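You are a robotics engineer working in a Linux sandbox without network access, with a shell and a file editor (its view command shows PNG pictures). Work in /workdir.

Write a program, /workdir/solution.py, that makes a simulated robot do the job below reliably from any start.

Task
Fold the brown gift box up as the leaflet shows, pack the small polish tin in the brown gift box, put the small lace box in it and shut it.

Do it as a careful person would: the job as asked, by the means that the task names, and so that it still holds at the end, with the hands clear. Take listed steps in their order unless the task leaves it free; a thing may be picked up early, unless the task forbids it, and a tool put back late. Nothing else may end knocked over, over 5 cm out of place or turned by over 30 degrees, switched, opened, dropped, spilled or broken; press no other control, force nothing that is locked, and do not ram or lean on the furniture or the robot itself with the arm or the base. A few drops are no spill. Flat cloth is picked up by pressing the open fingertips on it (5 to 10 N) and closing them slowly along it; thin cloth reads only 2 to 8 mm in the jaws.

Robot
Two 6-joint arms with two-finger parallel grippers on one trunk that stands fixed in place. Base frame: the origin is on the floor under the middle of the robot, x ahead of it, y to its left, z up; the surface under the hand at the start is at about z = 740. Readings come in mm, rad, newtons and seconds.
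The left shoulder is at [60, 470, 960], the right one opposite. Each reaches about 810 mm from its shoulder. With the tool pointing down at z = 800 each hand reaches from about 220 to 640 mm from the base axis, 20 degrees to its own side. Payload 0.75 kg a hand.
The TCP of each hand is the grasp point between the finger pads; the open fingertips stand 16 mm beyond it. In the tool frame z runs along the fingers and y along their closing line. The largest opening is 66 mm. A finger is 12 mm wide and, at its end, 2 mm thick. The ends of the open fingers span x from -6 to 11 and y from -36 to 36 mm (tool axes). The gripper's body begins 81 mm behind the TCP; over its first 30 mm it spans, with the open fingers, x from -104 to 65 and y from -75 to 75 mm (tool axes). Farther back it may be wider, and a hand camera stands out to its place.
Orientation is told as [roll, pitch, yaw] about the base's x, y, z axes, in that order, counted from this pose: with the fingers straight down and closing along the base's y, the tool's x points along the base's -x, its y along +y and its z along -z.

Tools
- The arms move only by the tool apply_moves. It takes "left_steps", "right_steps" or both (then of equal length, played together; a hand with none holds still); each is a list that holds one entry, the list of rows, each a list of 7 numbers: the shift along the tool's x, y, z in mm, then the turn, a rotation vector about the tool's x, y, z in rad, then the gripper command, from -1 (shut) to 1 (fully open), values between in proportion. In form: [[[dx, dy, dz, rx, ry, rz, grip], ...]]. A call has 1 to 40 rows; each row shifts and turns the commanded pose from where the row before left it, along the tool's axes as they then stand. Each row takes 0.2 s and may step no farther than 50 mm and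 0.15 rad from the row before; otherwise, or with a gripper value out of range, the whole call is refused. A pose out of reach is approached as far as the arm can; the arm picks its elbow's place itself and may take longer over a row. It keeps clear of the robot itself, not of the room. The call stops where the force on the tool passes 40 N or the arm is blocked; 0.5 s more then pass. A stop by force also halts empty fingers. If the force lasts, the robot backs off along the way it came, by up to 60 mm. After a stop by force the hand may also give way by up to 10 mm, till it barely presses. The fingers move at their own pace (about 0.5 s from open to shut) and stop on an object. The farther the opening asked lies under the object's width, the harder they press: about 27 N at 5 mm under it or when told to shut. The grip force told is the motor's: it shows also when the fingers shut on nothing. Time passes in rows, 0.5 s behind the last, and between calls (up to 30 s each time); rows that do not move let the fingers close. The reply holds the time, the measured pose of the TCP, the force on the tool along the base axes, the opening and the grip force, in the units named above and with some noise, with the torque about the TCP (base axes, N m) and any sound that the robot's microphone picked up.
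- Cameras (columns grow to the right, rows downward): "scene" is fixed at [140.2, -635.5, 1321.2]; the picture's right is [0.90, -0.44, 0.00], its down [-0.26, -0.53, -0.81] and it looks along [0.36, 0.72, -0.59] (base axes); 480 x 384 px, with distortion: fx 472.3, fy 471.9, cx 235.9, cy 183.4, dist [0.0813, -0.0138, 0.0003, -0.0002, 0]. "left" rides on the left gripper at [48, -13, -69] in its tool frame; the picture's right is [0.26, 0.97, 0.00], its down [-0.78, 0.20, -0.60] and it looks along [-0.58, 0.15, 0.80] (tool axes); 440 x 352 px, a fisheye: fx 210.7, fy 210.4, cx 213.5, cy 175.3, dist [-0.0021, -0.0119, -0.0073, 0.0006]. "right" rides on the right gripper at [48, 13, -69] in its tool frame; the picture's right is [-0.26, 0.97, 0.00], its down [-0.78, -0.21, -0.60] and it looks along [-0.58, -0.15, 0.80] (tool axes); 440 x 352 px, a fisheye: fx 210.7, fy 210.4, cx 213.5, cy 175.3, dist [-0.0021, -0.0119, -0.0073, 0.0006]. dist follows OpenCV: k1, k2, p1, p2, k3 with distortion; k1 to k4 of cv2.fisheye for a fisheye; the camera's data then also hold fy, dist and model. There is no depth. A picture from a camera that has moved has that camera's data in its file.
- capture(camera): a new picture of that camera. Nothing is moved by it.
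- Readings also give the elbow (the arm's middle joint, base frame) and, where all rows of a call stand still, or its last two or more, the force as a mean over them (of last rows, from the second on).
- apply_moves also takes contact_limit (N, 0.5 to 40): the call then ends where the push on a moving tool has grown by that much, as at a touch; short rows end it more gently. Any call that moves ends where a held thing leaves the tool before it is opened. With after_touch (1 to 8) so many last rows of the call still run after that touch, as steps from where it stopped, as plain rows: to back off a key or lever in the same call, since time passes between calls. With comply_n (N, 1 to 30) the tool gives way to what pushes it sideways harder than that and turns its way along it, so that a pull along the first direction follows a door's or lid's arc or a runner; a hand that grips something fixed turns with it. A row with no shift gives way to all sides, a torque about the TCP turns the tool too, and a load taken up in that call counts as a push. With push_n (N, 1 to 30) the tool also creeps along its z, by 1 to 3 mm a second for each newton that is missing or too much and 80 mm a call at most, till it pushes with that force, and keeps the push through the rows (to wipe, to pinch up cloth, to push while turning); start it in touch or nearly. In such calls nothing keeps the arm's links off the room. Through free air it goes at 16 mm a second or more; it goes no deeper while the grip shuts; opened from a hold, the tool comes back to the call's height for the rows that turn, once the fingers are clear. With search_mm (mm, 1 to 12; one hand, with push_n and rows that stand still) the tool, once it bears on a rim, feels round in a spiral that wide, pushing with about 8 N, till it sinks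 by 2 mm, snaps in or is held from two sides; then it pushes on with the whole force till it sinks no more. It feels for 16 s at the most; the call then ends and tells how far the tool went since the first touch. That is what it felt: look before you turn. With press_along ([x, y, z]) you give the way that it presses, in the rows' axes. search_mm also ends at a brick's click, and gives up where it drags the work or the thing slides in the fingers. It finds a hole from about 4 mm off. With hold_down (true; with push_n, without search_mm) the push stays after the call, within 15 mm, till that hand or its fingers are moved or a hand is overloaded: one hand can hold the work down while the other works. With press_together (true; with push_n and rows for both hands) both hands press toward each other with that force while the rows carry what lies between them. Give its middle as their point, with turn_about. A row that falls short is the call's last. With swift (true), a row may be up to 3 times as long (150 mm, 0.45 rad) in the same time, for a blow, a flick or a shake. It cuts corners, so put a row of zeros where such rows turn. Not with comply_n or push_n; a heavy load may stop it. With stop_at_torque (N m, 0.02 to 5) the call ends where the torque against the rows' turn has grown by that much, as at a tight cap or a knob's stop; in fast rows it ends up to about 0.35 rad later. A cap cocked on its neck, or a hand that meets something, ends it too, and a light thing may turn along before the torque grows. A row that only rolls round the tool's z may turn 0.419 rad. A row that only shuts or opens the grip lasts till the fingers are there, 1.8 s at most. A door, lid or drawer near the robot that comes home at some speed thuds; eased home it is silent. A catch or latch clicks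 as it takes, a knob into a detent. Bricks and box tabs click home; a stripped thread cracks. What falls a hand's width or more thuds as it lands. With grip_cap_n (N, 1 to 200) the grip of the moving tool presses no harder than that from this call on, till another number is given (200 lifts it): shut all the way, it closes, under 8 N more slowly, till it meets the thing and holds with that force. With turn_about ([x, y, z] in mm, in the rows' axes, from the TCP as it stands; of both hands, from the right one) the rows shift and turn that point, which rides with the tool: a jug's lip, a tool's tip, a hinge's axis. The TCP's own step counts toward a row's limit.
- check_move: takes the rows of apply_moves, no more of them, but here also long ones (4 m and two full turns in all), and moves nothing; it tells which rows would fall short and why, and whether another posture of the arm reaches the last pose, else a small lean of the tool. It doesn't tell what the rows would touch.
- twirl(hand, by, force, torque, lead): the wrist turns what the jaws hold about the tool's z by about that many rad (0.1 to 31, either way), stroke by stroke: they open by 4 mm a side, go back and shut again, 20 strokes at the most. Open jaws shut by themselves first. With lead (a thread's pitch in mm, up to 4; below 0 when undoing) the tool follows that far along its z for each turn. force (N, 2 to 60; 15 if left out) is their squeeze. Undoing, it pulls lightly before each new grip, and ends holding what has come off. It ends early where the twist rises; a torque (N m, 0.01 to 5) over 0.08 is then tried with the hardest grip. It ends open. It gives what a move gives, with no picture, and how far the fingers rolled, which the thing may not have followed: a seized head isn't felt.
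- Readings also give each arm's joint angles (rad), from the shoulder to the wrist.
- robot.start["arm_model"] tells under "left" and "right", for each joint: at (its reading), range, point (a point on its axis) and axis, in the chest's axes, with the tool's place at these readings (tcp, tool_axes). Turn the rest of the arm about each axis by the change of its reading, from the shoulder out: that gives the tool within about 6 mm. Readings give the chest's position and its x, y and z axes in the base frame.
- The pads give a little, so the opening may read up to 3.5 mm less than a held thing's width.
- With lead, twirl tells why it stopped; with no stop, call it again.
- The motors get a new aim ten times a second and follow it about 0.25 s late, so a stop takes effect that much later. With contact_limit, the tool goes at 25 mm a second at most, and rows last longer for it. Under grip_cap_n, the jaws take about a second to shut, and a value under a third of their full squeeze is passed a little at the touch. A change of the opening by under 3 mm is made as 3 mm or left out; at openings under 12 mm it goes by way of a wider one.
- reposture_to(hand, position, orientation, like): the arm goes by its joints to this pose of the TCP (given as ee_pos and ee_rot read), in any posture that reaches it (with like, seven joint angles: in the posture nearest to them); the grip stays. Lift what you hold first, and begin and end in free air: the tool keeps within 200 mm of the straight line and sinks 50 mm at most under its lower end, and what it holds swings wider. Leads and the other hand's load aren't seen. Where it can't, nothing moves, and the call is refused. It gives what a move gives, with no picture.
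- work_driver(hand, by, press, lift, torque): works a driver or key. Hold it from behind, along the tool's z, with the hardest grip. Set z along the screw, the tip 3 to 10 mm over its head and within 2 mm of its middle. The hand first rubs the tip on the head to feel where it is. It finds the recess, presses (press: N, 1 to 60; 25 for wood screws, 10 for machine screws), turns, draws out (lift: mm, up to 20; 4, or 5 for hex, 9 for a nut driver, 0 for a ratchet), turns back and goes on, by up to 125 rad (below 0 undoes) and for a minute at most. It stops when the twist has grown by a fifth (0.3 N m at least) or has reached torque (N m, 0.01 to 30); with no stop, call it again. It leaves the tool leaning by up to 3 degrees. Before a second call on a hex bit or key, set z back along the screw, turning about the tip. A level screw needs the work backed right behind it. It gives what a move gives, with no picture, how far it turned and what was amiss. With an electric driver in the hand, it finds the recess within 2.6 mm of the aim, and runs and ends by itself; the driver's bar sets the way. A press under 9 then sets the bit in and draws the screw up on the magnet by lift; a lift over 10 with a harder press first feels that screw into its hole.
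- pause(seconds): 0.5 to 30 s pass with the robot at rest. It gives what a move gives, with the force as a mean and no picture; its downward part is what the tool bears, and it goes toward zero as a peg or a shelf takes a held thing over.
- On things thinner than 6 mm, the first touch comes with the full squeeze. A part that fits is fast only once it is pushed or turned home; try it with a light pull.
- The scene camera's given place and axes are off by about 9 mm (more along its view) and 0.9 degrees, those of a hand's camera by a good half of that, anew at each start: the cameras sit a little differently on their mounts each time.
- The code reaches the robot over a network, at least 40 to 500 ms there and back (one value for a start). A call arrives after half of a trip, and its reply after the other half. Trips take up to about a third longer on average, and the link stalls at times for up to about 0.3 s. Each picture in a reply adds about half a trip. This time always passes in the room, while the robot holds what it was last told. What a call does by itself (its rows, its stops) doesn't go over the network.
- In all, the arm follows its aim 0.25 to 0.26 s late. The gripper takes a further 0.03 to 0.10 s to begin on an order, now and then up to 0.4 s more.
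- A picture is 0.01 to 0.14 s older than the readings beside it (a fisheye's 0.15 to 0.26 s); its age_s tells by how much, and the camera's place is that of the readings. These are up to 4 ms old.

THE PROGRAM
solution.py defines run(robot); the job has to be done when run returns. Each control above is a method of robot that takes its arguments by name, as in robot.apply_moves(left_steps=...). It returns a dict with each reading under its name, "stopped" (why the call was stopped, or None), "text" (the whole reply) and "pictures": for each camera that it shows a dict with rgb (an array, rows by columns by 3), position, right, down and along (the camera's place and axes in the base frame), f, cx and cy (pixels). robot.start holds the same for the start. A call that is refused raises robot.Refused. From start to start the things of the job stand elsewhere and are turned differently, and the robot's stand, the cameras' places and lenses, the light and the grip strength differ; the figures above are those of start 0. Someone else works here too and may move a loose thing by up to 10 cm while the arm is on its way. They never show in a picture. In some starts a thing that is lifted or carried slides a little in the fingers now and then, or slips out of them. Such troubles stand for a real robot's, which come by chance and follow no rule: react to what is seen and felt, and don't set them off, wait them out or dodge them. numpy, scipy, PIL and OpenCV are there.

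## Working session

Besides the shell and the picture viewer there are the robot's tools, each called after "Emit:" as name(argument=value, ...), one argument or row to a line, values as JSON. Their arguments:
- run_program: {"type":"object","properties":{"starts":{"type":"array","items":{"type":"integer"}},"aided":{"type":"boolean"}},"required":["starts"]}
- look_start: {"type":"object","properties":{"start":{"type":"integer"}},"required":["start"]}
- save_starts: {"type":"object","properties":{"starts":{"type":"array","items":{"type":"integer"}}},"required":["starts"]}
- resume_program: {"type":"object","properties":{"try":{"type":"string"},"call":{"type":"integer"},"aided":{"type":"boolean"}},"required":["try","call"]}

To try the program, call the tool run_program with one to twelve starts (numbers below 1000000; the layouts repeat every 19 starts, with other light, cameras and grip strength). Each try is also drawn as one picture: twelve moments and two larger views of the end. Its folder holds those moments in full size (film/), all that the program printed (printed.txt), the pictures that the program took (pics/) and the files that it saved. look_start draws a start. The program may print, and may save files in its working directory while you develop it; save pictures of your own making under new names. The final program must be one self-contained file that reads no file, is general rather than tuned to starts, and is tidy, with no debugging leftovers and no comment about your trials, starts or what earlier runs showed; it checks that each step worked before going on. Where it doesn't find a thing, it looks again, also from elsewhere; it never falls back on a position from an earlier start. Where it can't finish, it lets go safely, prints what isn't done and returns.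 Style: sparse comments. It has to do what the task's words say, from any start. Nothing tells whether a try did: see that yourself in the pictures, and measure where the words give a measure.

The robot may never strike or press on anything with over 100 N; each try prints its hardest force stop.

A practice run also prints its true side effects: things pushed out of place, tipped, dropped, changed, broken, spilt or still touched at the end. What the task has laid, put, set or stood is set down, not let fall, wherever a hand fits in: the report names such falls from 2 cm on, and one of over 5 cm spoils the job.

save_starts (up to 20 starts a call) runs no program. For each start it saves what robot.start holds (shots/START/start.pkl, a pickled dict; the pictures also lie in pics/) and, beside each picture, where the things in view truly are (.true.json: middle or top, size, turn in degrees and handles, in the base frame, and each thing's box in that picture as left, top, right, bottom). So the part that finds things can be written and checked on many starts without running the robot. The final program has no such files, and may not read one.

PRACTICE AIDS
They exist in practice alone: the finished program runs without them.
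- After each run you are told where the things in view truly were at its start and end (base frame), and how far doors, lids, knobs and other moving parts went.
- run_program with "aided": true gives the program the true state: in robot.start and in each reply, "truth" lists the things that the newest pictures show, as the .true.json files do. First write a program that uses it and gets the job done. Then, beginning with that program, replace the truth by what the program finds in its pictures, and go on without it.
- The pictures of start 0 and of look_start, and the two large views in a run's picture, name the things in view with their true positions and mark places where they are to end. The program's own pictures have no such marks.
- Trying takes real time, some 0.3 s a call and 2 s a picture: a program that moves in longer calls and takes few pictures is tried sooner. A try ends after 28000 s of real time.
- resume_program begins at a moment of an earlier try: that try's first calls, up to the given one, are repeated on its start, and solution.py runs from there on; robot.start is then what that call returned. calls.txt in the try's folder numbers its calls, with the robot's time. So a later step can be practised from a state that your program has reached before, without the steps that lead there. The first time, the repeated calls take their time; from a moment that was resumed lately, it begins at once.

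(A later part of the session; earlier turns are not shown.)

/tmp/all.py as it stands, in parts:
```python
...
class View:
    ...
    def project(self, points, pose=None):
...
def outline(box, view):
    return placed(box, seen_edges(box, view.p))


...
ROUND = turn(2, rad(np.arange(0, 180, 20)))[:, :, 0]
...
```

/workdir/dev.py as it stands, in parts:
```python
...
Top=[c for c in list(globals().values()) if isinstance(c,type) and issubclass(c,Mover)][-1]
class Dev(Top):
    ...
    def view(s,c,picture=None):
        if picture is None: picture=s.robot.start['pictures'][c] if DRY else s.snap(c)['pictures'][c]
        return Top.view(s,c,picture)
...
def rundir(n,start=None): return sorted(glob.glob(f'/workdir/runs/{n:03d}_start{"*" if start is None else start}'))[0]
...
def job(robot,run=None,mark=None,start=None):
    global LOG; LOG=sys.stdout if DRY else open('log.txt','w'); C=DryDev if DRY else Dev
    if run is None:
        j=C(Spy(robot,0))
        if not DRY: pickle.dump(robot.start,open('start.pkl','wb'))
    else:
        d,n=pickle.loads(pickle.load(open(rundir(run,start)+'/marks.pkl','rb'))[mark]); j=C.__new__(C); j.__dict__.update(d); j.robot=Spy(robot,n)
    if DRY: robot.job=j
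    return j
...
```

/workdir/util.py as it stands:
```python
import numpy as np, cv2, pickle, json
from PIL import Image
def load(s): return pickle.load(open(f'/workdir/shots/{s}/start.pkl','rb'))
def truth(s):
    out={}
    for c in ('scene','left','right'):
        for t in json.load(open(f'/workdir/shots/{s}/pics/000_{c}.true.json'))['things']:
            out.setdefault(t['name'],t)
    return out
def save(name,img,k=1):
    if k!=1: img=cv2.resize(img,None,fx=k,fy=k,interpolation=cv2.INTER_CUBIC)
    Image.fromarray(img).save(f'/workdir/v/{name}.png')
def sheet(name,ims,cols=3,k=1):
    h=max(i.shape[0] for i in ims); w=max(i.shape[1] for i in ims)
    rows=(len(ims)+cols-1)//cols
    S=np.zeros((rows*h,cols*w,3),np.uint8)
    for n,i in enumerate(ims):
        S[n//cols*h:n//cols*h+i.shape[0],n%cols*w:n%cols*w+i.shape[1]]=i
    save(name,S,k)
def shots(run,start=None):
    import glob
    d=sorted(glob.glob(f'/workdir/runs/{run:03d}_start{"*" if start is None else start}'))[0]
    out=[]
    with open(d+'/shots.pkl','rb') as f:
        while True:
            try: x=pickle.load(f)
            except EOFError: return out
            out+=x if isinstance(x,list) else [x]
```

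```bash
cd /workdir && for s in 1 2 3 5 13; do echo "--- $s"; grep -A60 "== folding the front wall" runs/055_start$s/log.txt | grep -vE "^\s+(File|~|\^|self|r=|reply|raise|return|orient)|^$|Traceback|During" | cut -c1-150; done; tail -25 runs/045_start0/log.txt | cut -c1-200; grep -h "roll" runs/04[45]_start0/log.txt | cut -c1-200
```

```text
--- 1
== folding the front wall call 214 t=0 cpu=71
214 folding the front wall left 1.3 Re[ 5  1 -2] | 
218 fit 1 () 0.69 1231 233.0 | #44 d(3 -0 -0.3) lf:7/15 rlw:-5/0 | rock=12 lid=13 lbe=91
225 held Re[5 0 1] | y=17 rock=0 fw=22 wt=8 iw=6 lid=17 lf=7
228 top Re[6 1 0] | fw=82
236 fit 2 () 0.77 2938 681.0 | #46 d(3 -2 -0.2) iw:-4/1 lf:8/15 rlw:-6/0 | fw=44 wt=1 iw=1 lf=15 lbe=89
== rolling the inner wall over call 236 t=0 cpu=77
236 rolling the inner wall over left 2.9 Re[ 3  3 -1] | 
244 up | fw=78 wt=4 lf=8 lbe=91
245 over Le[0 0 4] | fw=91 wt=23 iw=13
246 TROUBLE move cut short: stopped in row 36 (left hand): the held thing left the tool; the commanded pose is now the measured one | wt=97 iw=60 rs=9
255 fit 2 () 0.74 2656 729.0 | #48 d(3 -1 -0.2) wt:17/55 iw:73/29 lf:9/15 rfe:93/90 rlw:-6/0 | y=11 fw=51 wt=55 iw=29 lf=15
261 fit 4 () 0.78 6142 1646.0 | #50 d(3 -1 -0.4) lf:8/15 rfe:94/90 rlw:-5/0 | 
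261 shift right [420.  20. 197.] 0.0 | 
270 fit 2 () 0.77 2856 668.0 | #52 d(3 -1 -0.2) lf:10/15 rfe:94/90 rlw:-6/0 | x=414 y=19
270 rolling the inner wall over left 6.3 Re[ 2  1 -3] | 
276 up Le[-1  1  4] | fw=57 lf=10 rlw=-6
277 over Le[-1 11 25] | fw=79 wt=90 iw=18 rs=92 rfe=111
279 TROUBLE move cut short: stopped in row 1 (left hand): the force on the tool passed its limit at 40 N (the readings are from after the stop); the c
288 fit 2 () 0.73 2821 725.0 | #54 d(3 -1 -0.2) fw:46/51 iw:34/28 lf:10/15 rlw:-6/0 | y=15 fw=51 wt=55 lf=15 rfe=93 rlw=0
294 fit 4 () 0.78 6079 1615.0 | #56 d(3 -1 -0.3) iw:33/28 lf:10/15 rlw:-5/0 | 
294 shift right [420.  20. 197.] 0.0 Re[ 2  2 -3] | 
303 fit 2 () 0.78 2832 666.0 | #58 d(3 -1 -0.2) iw:33/28 lf:11/15 rlw:-6/0 | y=22 rs=89
303 rolling the inner wall over left 6.3 Re[ 2  2 -3] | 
309 up | fw=58 wt=58 lf=11 rlw=-6 lbe=91
310 over Le[-1 12 25] | fw=89 wt=78
312 pinched 0.0 Le[-1 11 15] | wt=98 iw=60 rfe=90
313 level 0.0 Le[ 0 11 14] | 
313 TROUBLE the double wall is not between the fingers Le[ 0 11 14] | 
322 fit 2 () 0.72 2784 768.0 | #60 d(3 -2 -0.3) wt:47/56 iw:46/32 rfe:94/89 rlw:-5/0 | x=405 y=50 fw=52 wt=56 iw=32 lf=15 rlw=0 lbe=89
328 fit 4 () 0.78 5854 1649.0 | #62 d(3 -2 -0.4) wt:53/56 iw:38/32 rfe:94/89 rlw:-5/0 | 
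328 rolling the inner wall over left 6.4 Re[ 2  0 -3] | 
334 up | wt=66 lf=12 rlw=-5
335 over Le[-6 12 24] | fw=83 wt=90 iw=21 rfe=93 lfe=97
337 TROUBLE move cut short: stopped in row 1 (left hand): the force on the tool passed its limit at 51 N (the readings are from after the stop); the c
346 fit 2 () 0.69 2821 728.0 | #64 d(4 -1 -0.3) fw:41/52 wt:114/56 iw:64/32 rfe:94/89 rlw:-5/0 | fw=52 wt=56 iw=32 lf=15 rlw=0
352 fit 4 () 0.79 5714 1651.0 | #66 d(4 -1 -0.4) iw:36/32 rfe:94/89 rlw:-5/0 | 
    try: f(robot)
    for step in j.plan(): step()
    yield lambda: self.step('rolling the inner wall over', lambda box: box['front wall'] > 80 and box['wall top'] + box['inner wall'] > 165,
dev.Trouble: rolling the inner wall over did not work
--- 2
== folding the front wall call 183 t=0 cpu=61
183 folding the front wall left 1.3 | 
187 fit 1 () 0.71 1206 267.0 | #36 d(2 5 0.5) lf:5/11 | rock=10 lid=12
195 held Re[ 2 -1 -3] | y=13 rock=0 fw=19 wt=8 iw=6 lid=15 lf=5
198 top Re[ 3 -1 -3] | fw=83
206 fit 2 () 0.73 2941 624.0 | #38 d(3 3 0.5) lf:6/11 | fw=44 wt=1 iw=1 lf=11
== rolling the inner wall over call 206 t=0 cpu=67
206 rolling the inner wall over left 2.8 | 
212 up Le[-1 -3 -3] | fw=80 wt=4 lf=6
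213 over Le[-7 -5  8] Re[ 0  6 -2] | x=420 y=6 yaw=193 fw=91 wt=11 iw=8 lfe=92
214 TROUBLE move cut short: stopped in row 10 (left hand): the force on the tool passed its limit at 40 N (the readings are from after the stop); the 
223 fit 2 () 0.74 2821 676.0 | #40 d(3 4 0.6) iw:-6/1 lf:6/11 | x=431 y=-18 yaw=183 fw=50 wt=1 iw=1 lf=11
229 fit 4 () 0.72 5549 1313.0 | #42 d(3 4 0.6) iw:-7/1 lf:7/11 | 
229 shift right [420.  20. 197.] 0.0 | 
238 fit 2 () 0.72 2998 628.0 | #44 d(3 3 0.5) iw:-8/1 | x=415 y=14 yaw=196
238 rolling the inner wall over left 2.5 | 
246 up Le[ 1 -3 -3] Re[ 0  4 -2] | fw=79 lf=8
247 over Le[-8 -6  7] Re[-2 11 -2] | x=420 y=7 yaw=191 fw=91 wt=7
248 TROUBLE move cut short: stopped in row 11 (left hand): the force on the tool passed its limit at 40 N (the readings are from after the stop); the 
dev.Trouble: move cut short: stopped in row 11 (left hand): the force on the tool passed its limit at 40 N (the readings are from after the stop); the
dev.Trouble: move cut short: stopped in row 14 (left hand): the arm was blocked (hand on something outside); the commanded pose is now the measured on
--- 3
== folding the front wall call 200 t=0 cpu=61
200 folding the front wall left 1.3 | 
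204 fit 1 () 0.72 1229 268.0 | #38 d(-3 -2 0.1) lf:4/10 | rock=11 lid=13 lfe=95
213 held | y=18 rock=0 fw=22 wt=8 iw=7 lid=17 lf=4 lfe=92
216 top Re[ 3  2 -1] | fw=83
224 fit 2 () 0.76 2902 723.0 | #40 d(-2 -3 -0.0) iw:-3/1 lf:5/10 | fw=44 wt=1 iw=1 lf=10
== rolling the inner wall over call 224 t=0 cpu=67
224 rolling the inner wall over left 2.8 | 
232 up Re[ 1  4 -1] | fw=80 wt=4 lf=5
233 over Le[-5 -4  9] Re[ 1  7 -1] | x=422 y=13 yaw=193 fw=91 wt=12 iw=10
234 TROUBLE move cut short: stopped in row 9 (left hand): the force on the tool passed its limit at 40 N (the readings are from after the stop); the c
243 fit 2 () 0.72 2801 675.0 | #42 d(-2 -3 -0.1) iw:-6/1 lf:6/10 | x=434 y=-19 yaw=183 fw=50 wt=1 iw=1 lf=10 rfe=94 lfe=92
249 fit 4 () 0.75 5405 1324.0 | #44 d(-2 -3 -0.2) iw:-8/1 | 
249 rolling the inner wall over left 4.5 | 
257 up | x=431 y=-23 fw=77 lf=6
258 over Le[-3 -1  4] | fw=91 wt=18 iw=13
260 pinched 20.6 Le[-2  6  8] Re[ 1  4 -1] | wt=95 iw=62 ls=90
264 level 8.4 Le[-2  1  9] Re[ 1  5 -1] | wt=79 iw=101
266 TROUBLE move cut short: out of reach Le[-3  3  9] | rlw=-2 right hand out of reach, approached as far as the arm can: row 36 (row 36: the arm woul
dev.Trouble: move cut short: out of reach
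dev.Trouble: move cut short: out of reach
--- 5
== folding the front wall call 210 t=0 cpu=70
210 folding the front wall left 1.2 | 
214 fit 1 () 0.67 1295 211.0 | #43 d(-3 3 0.3) rlw:-5/0 | rock=11 lid=12 lfe=95
223 held Le[ 1  0 -4] Re[ 5  3 -1] | y=11 rock=0 fw=19 wt=8 iw=6 lid=17 lf=7 lfe=93
226 top Le[ 2 -1 -4] Re[ 6  3 -1] | fw=82
234 fit 2 () 0.72 3063 645.0 | #45 d(-2 2 0.4) iw:-6/1 rlw:-4/0 | fw=43 wt=1 iw=1 lf=10
== rolling the inner wall over call 234 t=0 cpu=76
234 rolling the inner wall over left 2.7 Re[-2  2  2] | 
242 up Le[ 0 -3 -4] Re[ 3  5 -1] | fw=77 wt=4 lf=7
243 over Le[-4 -2  5] Re[ 3  9 -1] | x=420 y=3 yaw=192 fw=91 wt=12 iw=9
244 TROUBLE move cut short: stopped in row 12 (left hand): the force on the tool passed its limit at 40 N (the readings are from after the stop); the 
253 fit 2 () 0.43 2640 58.0 | #47 d(-3 16 0.4) fw:109/50 wt:59/1 iw:106/1 rlw:-4/0 | y=-37 yaw=182 fw=50 wt=1 iw=1 lf=10
253 fit 2 (120, 36) 0.72 2784 675.0 | #47 d(-2 2 0.6) iw:-10/1 rlw:-4/0 | 
259 fit 4 () 0.75 5635 1364.0 | #49 d(-2 2 0.6) iw:-12/1 rlw:-4/0 | 
259 shift right [420.  20. 197.] 0.0 | 
268 fit 2 () 0.72 3181 648.0 | #51 d(-2 1 0.4) iw:-11/1 rlw:-4/0 | x=417 y=17 yaw=196
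268 rolling the inner wall over left 2.5 Le[2 2 2] | 
276 up Le[ 2 -1 -3] Re[ 5  4 -1] | x=414 y=14 fw=78
277 over Le[-7 -3  6] Re[ 3 12 -1] | x=420 y=6 yaw=191 fw=91 wt=6
278 TROUBLE move cut short: stopped in row 11 (left hand): the force on the tool passed its limit at 40 N (the readings are from after the stop); the 
dev.Trouble: move cut short: stopped in row 11 (left hand): the force on the tool passed its limit at 40 N (the readings are from after the stop); the
dev.Trouble: move cut short: stopped in row 14 (left hand): the arm was blocked (hand on something outside); the commanded pose is now the measured on
--- 13
== folding the front wall call 210 t=0 cpu=75
210 folding the front wall left 1.2 Le[ 2 -3  1] | 
214 fit 1 () 0.70 1198 233.0 | #44 d(-2 -0 -0.3) lf:5/9 rlw:-5/0 | rock=11 lid=13 lfe=95 lbe=90
223 held | y=18 rock=0 fw=22 wt=8 iw=7 lid=17 lf=5 lfe=92
226 top Le[ 1 -3 -2] | fw=81
234 fit 2 () 0.73 2943 664.0 | #46 d(-1 -2 -0.2) iw:-4/1 rlw:-5/0 | fw=44 wt=1 iw=1 lf=9
== rolling the inner wall over call 234 t=0 cpu=82
234 rolling the inner wall over left 2.6 Le[ 0 -1  7] | 
242 up Re[3 3 0] | x=416 y=13 fw=78 wt=4 lf=6
243 over Le[-5 -3  7] Re[2 6 0] | x=418 y=10 yaw=195 fw=91 wt=11 iw=8
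244 TROUBLE move cut short: stopped in row 10 (left hand): the force on the tool passed its limit at 40 N (the readings are from after the stop); the 
253 fit 2 () 0.43 2532 50.0 | #48 d(-2 13 -0.1) fw:87/50 wt:81/1 iw:77/1 rlw:-5/0 | y=-23 yaw=183 fw=50 wt=1 iw=1 lf=9
253 fit 2 (120, 36) 0.72 2821 622.0 | #48 d(-1 -2 0.0) iw:-8/1 rlw:-5/0 | 
259 fit 4 () 0.73 5529 1221.0 | #50 d(-1 -2 -0.0) wt:7/1 iw:-13/1 rlw:-4/0 | 
259 rolling the inner wall over left 4.3 | 
267 up Re[5 2 0] | fw=79 lf=7
268 over Re[5 2 0] | fw=91 wt=25 iw=13
269 TROUBLE move cut short: stopped in row 32 (left hand): the held thing left the tool; the commanded pose is now the measured one | wt=98 iw=33 rs=9
dev.Trouble: move cut short: stopped in row 32 (left hand): the held thing left the tool; the commanded pose is now the measured one
Refused: it found no way there; nothing moved
192   press R[ 64 -61  64]w0 Le[-1.4  1.5  7.9] Re[ 1.9  0.1 -3.3] | 
193   trim R[ 64 -61  62]w0 Le[-1.4  1.7  8. ] Re[ 1.9  0.2 -4.5] | 
194   trim R[ 63 -61  66]w0 Le[-1.4  1.8  8.1] Re[ 1.3 -0.2 -1.5] | 
195   press R[ 62 -59  53]w0 Le[-0.3  2.2  8.4] | z=2 roll=1
196   grip L[-40 -60  22]w10 Le[-0.1  3.1  7.6] Re[ 0.8  3.2 -2.1] | wt=83 iw=98 heard: click, click
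197   roll R[ 63 -57  50]w0 Le[0.9 3.  7.6] Re[ 1.3  4.1 -2.7] | wt=89 iw=92
198   grip L[-39 -60  24]w30 Le[0.5 3.2 9.4] Re[ 2.   4.5 -3.1] | x=413.2 z=0 iw=90
198 seated 30.4 0.1 tab y -59.32 z 0.30 90.6 89.4 89.8 89.4 90.2 90.9 90.9 -0.2
199   rise R[ 82 -65 154]w0 Le[-0.   4.  10.2] Re[ 2.6 -4.3  4. ] | fw=89 rfe=90 lfe=90
200   travel R[155 139 191]w66 Le[-0.8  4.3 11.4] dq[ -5 -17  -7  22   8 -20][110011] | 
201   rise L[-38 -65 116]w30 Le[ 2.2 -1.6  1.6] Re[1.2 0.1 1.6] | 
202   travel L[  70 -142  193]w66 Le[3.1 5.3 2.5] Re[1.5 0.4 1.8] | 
204 look#15 x=413.2 y=2.7 yaw=196.0 fw=89 wt=89 iw=90 lid=16 lf=6 rs=90 rfe=90 rbe=93 ls=89 lfe=90 lbe=92
== rolled call 204
204 shift left front wall 0.0 Le[3.2 5.3 2.5] Re[1.5 0.4 1.8] | x=413.2 y=2.7 yaw=196.0 fw=89 wt=89 iw=90 lid=16 lf=6 rs=90 rfe=90 rbe=93 ls=89 lfe=90 lbe=92
213 look#17 x=400.0 y=86.7 yaw=195.0 fw=89 wt=88 iw=91 lid=16 lf=6 rs=90 rfe=90 rbe=93 ls=90 lfe=90 lbe=92
== C call 213
213 right lid wing [  0.  42.  -8. -90. -15.] 1.8 [-30.  150.    4.9] Le[5.8 2.  2.1] Re[ 2.4 -1.7  0.2] | x=400.0 y=86.7 yaw=195.0 fw=89 wt=88 iw=91 lid=16 lf=6 rs=90 rfe=90 rbe=93 ls=90 lfe=90 lbe=9
227 top Le[ 1.2 -3.9 -1.1] Re[-1.7 -0.9 -0.5] | x=398.9 y=92.3 yaw=195.5 rock=11 fw=90 wt=88 iw=91 lid=12 lf=6 rs=90 rfe=90 rbe=93 rlw=171 ls=89 lfe=90 lbe=92
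235 look#19 x=397.7 y=87.8 yaw=197.0 fw=89 wt=88 iw=91 lid=15 lf=6 rs=90 rfe=90 rbe=93 rlw=103 ls=89 lfe=90 lbe=92
== rw call 235
235 lid flap [ 0. 42.  0. 90.  0.] 1.0 [  0.  150.    4.9] Le[-1.7  0.5  1.6] | x=397.7 y=87.8 yaw=197.0 fw=89 wt=88 iw=91 lid=15 lf=6 rs=90 rfe=90 rbe=93 rlw=103 ls=89 lfe=90 lbe=92
249 top Le[-2.  -6.9 -1.7] | x=394.7 y=94.4 yaw=196.3 rock=10 fw=89 wt=88 iw=91 bw=-2 lid=11 lf=170 rs=90 rfe=90 rbe=93 rlw=103 ls=89 lfe=90 lbe=92
257 look#21 x=395.8 y=93.1 yaw=196.2 fw=89 wt=88 iw=91 bw=-2 lid=15 lf=104 rs=90 rfe=90 rbe=93 rlw=103 ls=89 lfe=90 lbe=92
== flap call 257
177 roll left [ 24.   0. -90. -40.] 2.7 Le[-0.4 -3.2 -2.4] Re[-1.2 -1.   1.4] | x=413.8 y=12.1 yaw=196.1 fw=44 lid=16 lf=6 rs=88 rfe=92 rbe=93 ls=88 lfe=92 lbe=92
182   roll L[ -40 -186   32]w30 Le[ 0.5 -2.2 -1.3] Re[ 3.  -0.7 -1.8] | 
184   roll L[-40 -95  83]w30 Le[ 0.4 -5.  -2.7] Re[ 3.2 -0.5 -1.8] | fw=80 wt=4 iw=4
185   roll L[-42 -69  70]w56 Le[-1.9 -1.8  1.4] Re[ 3.  -0.2 -2. ] | fw=91 wt=27 iw=13
186   roll L[-41 -58  20]w23 Le[-1.   0.   5.3] Re[ 3.2 -0.1 -1.9] | fw=89 wt=98 iw=60 rs=90 rfe=90 ls=90 lfe=90
188   roll L[-42 -61  20]w10 Le[-1.7 -2.5  5.3] Re[ 2.9  0.7 -2. ] | wt=69 iw=108
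189   roll L[-42 -61  20]w8 Le[-2.1 -2.9  5.3] Re[ 2.8  1.1 -2. ] | wt=70 iw=110
195   press R[ 62 -59  53]w0 Le[-0.3  2.2  8.4] | z=2 roll=1
197   roll R[ 63 -57  50]w0 Le[0.9 3.  7.6] Re[ 1.3  4.1 -2.7] | wt=89 iw=92
== rolled call 204
```

```bash
cd /workdir && grep -h "out of reach" runs/055_start3/log.txt | head -2 | cut -c1-330; tail -5 runs/055_start3/calls.txt | cut -c1-200; for s in 1 2 3 5 13; do echo "--- $s"; grep -B200 "== folding the front wall" runs/055_start$s/log.txt | grep -E "calib|locate|leaflet|TROUBLE|fit [346]|^[0-9]+ fit . \(1" | cut -c1-200; grep -E "^==" runs/055_start$s/log.txt | head -9 | awk '{printf "%s ", $(NF-2)}'; echo; done
```

```text
266 TROUBLE move cut short: out of reach Le[-3  3  9] | rlw=-2 right hand out of reach, approached as far as the arm can: row 36 (row 36: the arm would m
    raise Trouble('move cut short: ' + str(reply['stopped'] or 'out of reach'))
263 930.1 s apply_moves
264 931.8 s apply_moves
265 935.5 s apply_moves
266 943.5 s apply_moves
267 944.5 s apply_moves
--- 1
38 calibrated 14 (array([ 2.7,  0.1, -0.1, -5.5, -2.7, -0.4]), array([ 5.7,  6.6, -3. ])) (array([ 1.2, -0.2,  0.2, -2. ,  0. ,  0.6]), array([-3.3, -3.6,  1.1])) Le[-1  3 -4] | x=440 y=-14 yaw=196
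38 locate lace box [592.9 244.1 740. ] [0.86, 0.93, 0.93] Le[-1  3 -4] | #15 true [590. 243. 749.] yaw -89.0
38 locate tin [549.9 487.1 740. ] [0.0, 0.0, 0.51] Le[-1  3 -4] | #15 true [387. 274. 749.] yaw -74.0
40 locate tin [525.9 390.1 740. ] [0.06, 0.07, 0.65] | #16 true [387. 274. 749.] yaw -74.0
42 locate tin [525.9 390.1 740. ] [0.06, 0.07, 0.65] | #17 true [387. 274. 749.] yaw -74.0
44 locate tin [394.9 271.1 740. ] [0.0, 0.0, 0.94] | #18 true [387. 274. 749.] yaw -74.0
46 locate tin [394.9 271.1 740. ] [0.0, 0.93, 0.94] | #19 true [387. 274. 749.] yaw -74.0
leaflet [747. -25. 746.] rims [(array([-1.,  0.,  0.]), np.float64(-311.53727974537674)), (array([-0., -1.,  0.]), np.float64(320.3983021769884))]
67 fit 4 () 0.93 3184 1456.0 | #23 d(3 -2 -0.3)  | 
46 81 118 145 160 175 199 214 236 
--- 2
37 calibrated 16 (array([-0.6,  0.1,  0.2, -0.1,  0.2, -1. ]), array([-2.7,  0.5,  0.2])) (array([ 0.1, -0. , -0. , -1.9, -1.8,  0.9]), array([-2.4,  3.3, -2.4])) Le[ 2 -1  4] | x=456 y=42 yaw=150
37 locate lace box [523.4 306.7 740. ] [0.94, 0.94, 0.94] Le[ 2 -1  4] | #15 true [524. 301. 749.] yaw -67.0
37 locate tin [344.4 321.7 740. ] [0.22, 0.66, 0.81] Le[ 2 -1  4] | #15 true [344. 313. 749.] yaw -52.0
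leaflet [748. 131. 746.] rims [(array([-1.,  0.,  0.]), np.float64(-259.3676507727599)), (array([-0., -1.,  0.]), np.float64(270.74454500719014))]
37 53 89 114 129 144 168 183 206 
--- 3
39 calibrated 16 (array([-1.3, -0.1, -0.1,  3.6,  1. ,  2. ]), array([ 8. , -4.4,  2.1])) (array([-0.9,  0.2, -0.4,  2.3,  1.1,  1.5]), array([ 0.9, -0.8, -3. ])) Le[ 0 -2 -5] | x=388 y=60 yaw=194
39 locate lace box [482.  303.3 740. ] [0.92, 0.93, 0.93] Le[ 0 -2 -5] | #15 true [485. 304. 749.] yaw -83.0
39 locate tin [364.  290.3 740. ] [0.25, 0.73, 0.93] Le[ 0 -2 -5] | #15 true [363. 293. 749.] yaw -92.0
leaflet [721.  70. 746.] rims [(array([-1.,  0.,  0.]), np.float64(-250.55402590037045)), (array([-0., -1.,  0.]), np.float64(274.91634707390114))]
39 68 105 131 146 161 185 200 224 
--- 5
36 calibrated 15 (array([-0.5,  0.3,  0.1,  0. ,  1. , -1.5]), array([-7.7,  3.8, 10.7])) (array([-0.2,  0.1,  0.2, -0.2, -0.7, -1.5]), array([-1.6,  1.8,  2. ])) | x=435 y=24 yaw=184
36 locate lace box [548.9 221.4 740. ] [0.84, 0.85, 0.91] | #15 true [554. 217. 749.] yaw -96.0
36 locate tin [559.9 530.4 740. ] [0.0, 0.0, 0.6] | #15 true [440. 277. 749.] yaw -92.0
38 locate tin [559.9 530.4 740. ] [0.0, 0.0, 0.6] Le[ 3  2 -1] | #16 true [440. 277. 749.] yaw -92.0
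40 locate tin [434.9 279.4 740. ] [0.0, 0.0, 0.83] | #17 true [440. 277. 749.] yaw -92.0
42 locate tin [435.9 279.4 740. ] [0.0, 0.82, 0.84] | #18 true [440. 277. 749.] yaw -92.0
leaflet [752.  96. 746.] rims [(array([-1.,  0.,  0.]), np.float64(-304.3619961700543)), (array([-0., -1.,  0.]), np.float64(270.67448452004754))]
62 fit 4 () 0.90 3412 1512.0 | #22 d(-2 2 0.5)  | 
42 76 114 141 156 171 195 210 234 
--- 13
36 calibrated 16 (array([-0.1,  0.1,  0. ,  1. , -0.5,  5. ]), array([ 4. , -1.4,  0.4])) (array([ 0.6, -0.1,  0.3, -0.8,  0.5,  3.4]), array([ 1.1, -3.5, -2.7])) Le[ 0  2 -3] | x=486 y=26 yaw=181
36 locate lace box [502.3 321.  740. ] [0.72, 0.81, 0.86] Le[ 0  2 -3] | #15 true [501. 317. 749.] yaw -102.0
36 locate tin [494.3 545.  740. ] [0.0, 0.0, 0.52] Le[ 0  2 -3] | #15 true [333. 327. 749.] yaw -91.0
38 locate tin [467.3 444.  740. ] [0.02, 0.03, 0.53] | #16 true [333. 327. 749.] yaw -91.0
40 locate tin [473.3 457.  740. ] [0.07, 0.16, 0.59] | #17 true [333. 327. 749.] yaw -91.0
42 locate tin [473.3 457.  740. ] [0.16, 0.18, 0.59] | #18 true [333. 327. 749.] yaw -91.0
44 locate tin [473.3 457.  740. ] [0.16, 0.18, 0.59] | #19 true [333. 327. 749.] yaw -91.0
46 locate tin [473.3 457.  740. ] [0.16, 0.18, 0.59] Re[1 0 4] | #20 true [333. 327. 749.] yaw -91.0
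48 locate tin [473.3 457.  740. ] [0.18, 0.43, 0.59] Re[1 0 4] | #21 true [333. 327. 749.] yaw -91.0
leaflet [736.  33. 746.] rims [(array([-1.,  0.,  0.]), np.float64(-257.88832798554677)), (array([-0., -1.,  0.]), np.float64(276.01066451811204))]
48 77 114 141 156 171 195 210 234 
```

View /workdir/runs/055_start2/film.png

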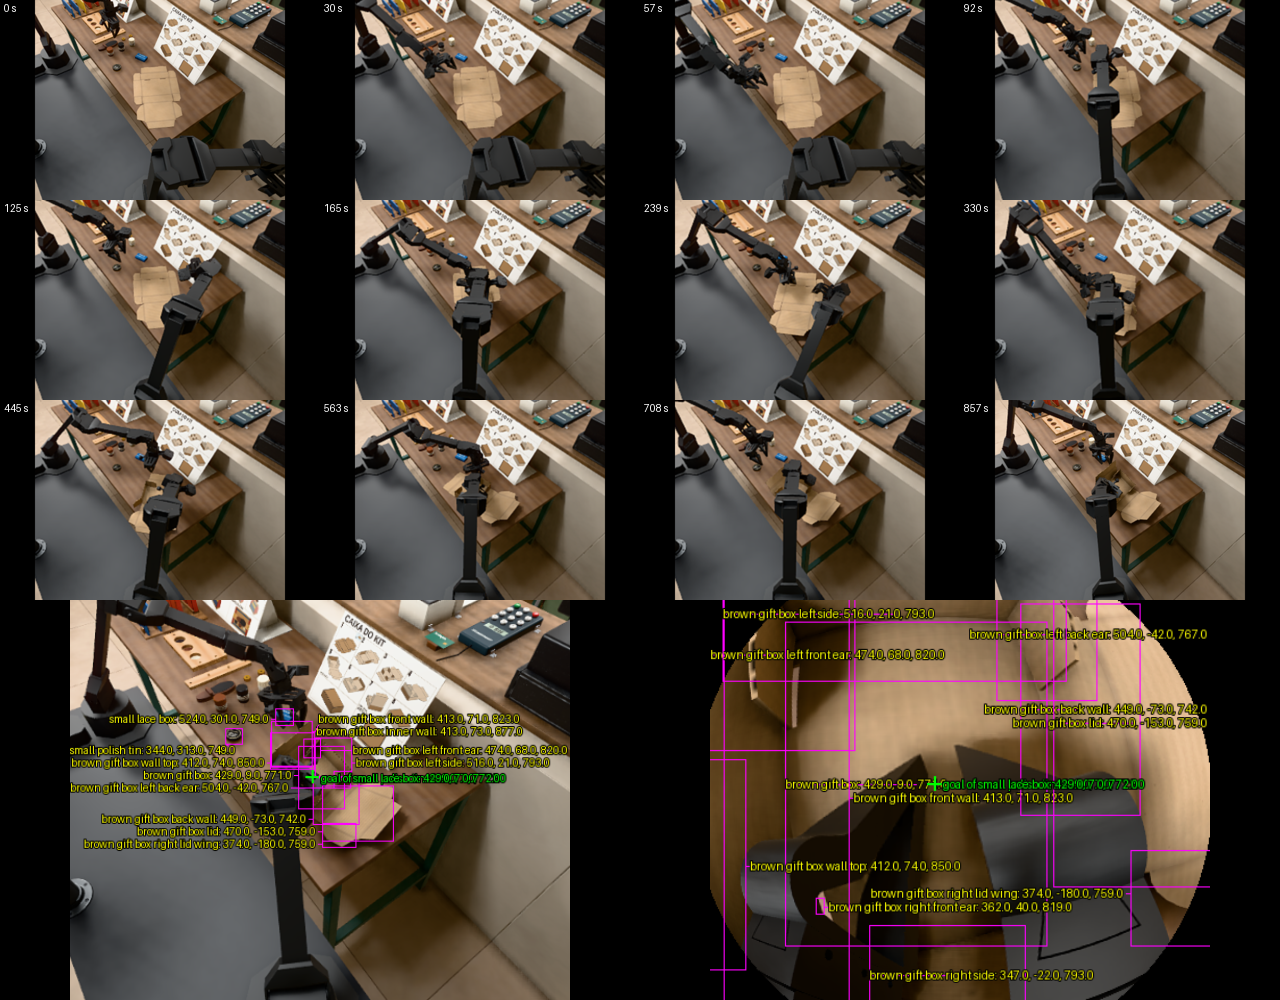

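```bash
cd /workdir && cat > vt.py <<'EOF'
"""vision test helpers on recorded shots"""
import os; os.environ['DRY']='1'
import dev; from dev import *
from util import load,save,sheet,shots,truth
dev.LOG=sys.stdout
def offline(run,start,mark):
    st,n=pickle.loads(pickle.load(open(rundir(run,start)+'/marks.pkl','rb'))[mark]); j=Dev.__new__(Dev); j.__dict__.update(st)
    return j,shots(run,start)
def vw(j,s): return Top.view(j,s['cam'],s['pic'])
def draw(v,box,k=2,col=(0,255,0),im=None):
    im=cv2.resize(np.asarray(v.picture['rgb']),None,fx=k,fy=k,interpolation=cv2.INTER_CUBIC) if im is None else im
    for u in (v.project(outline(box,v)[0] if isinstance(box,Box) else box)+.5+.5j)*k-.5-.5j: cv2.circle(im,(int(round(u.real)),int(round(u.imag))),1 if k>1 else 0,col,-1)
    return im
def label(im,t): im=im.copy(); cv2.putText(im,str(t),(3,18),0,.6,(0,255,0),2); return im
EOF
cat > t.py <<'EOF'
from vt import *
j,S=offline(55,13,'raising the lid')
ims=[]
for i in range(16,22):
    v=vw(j,S[i]); im=draw(v,np.array([333,327,759.])+np.r_[ROUND,-ROUND]*27,1); ims.append(label(im,i))
sheet('a',ims,3)
EOF
python3 t.py
```

```text
(no output)
```

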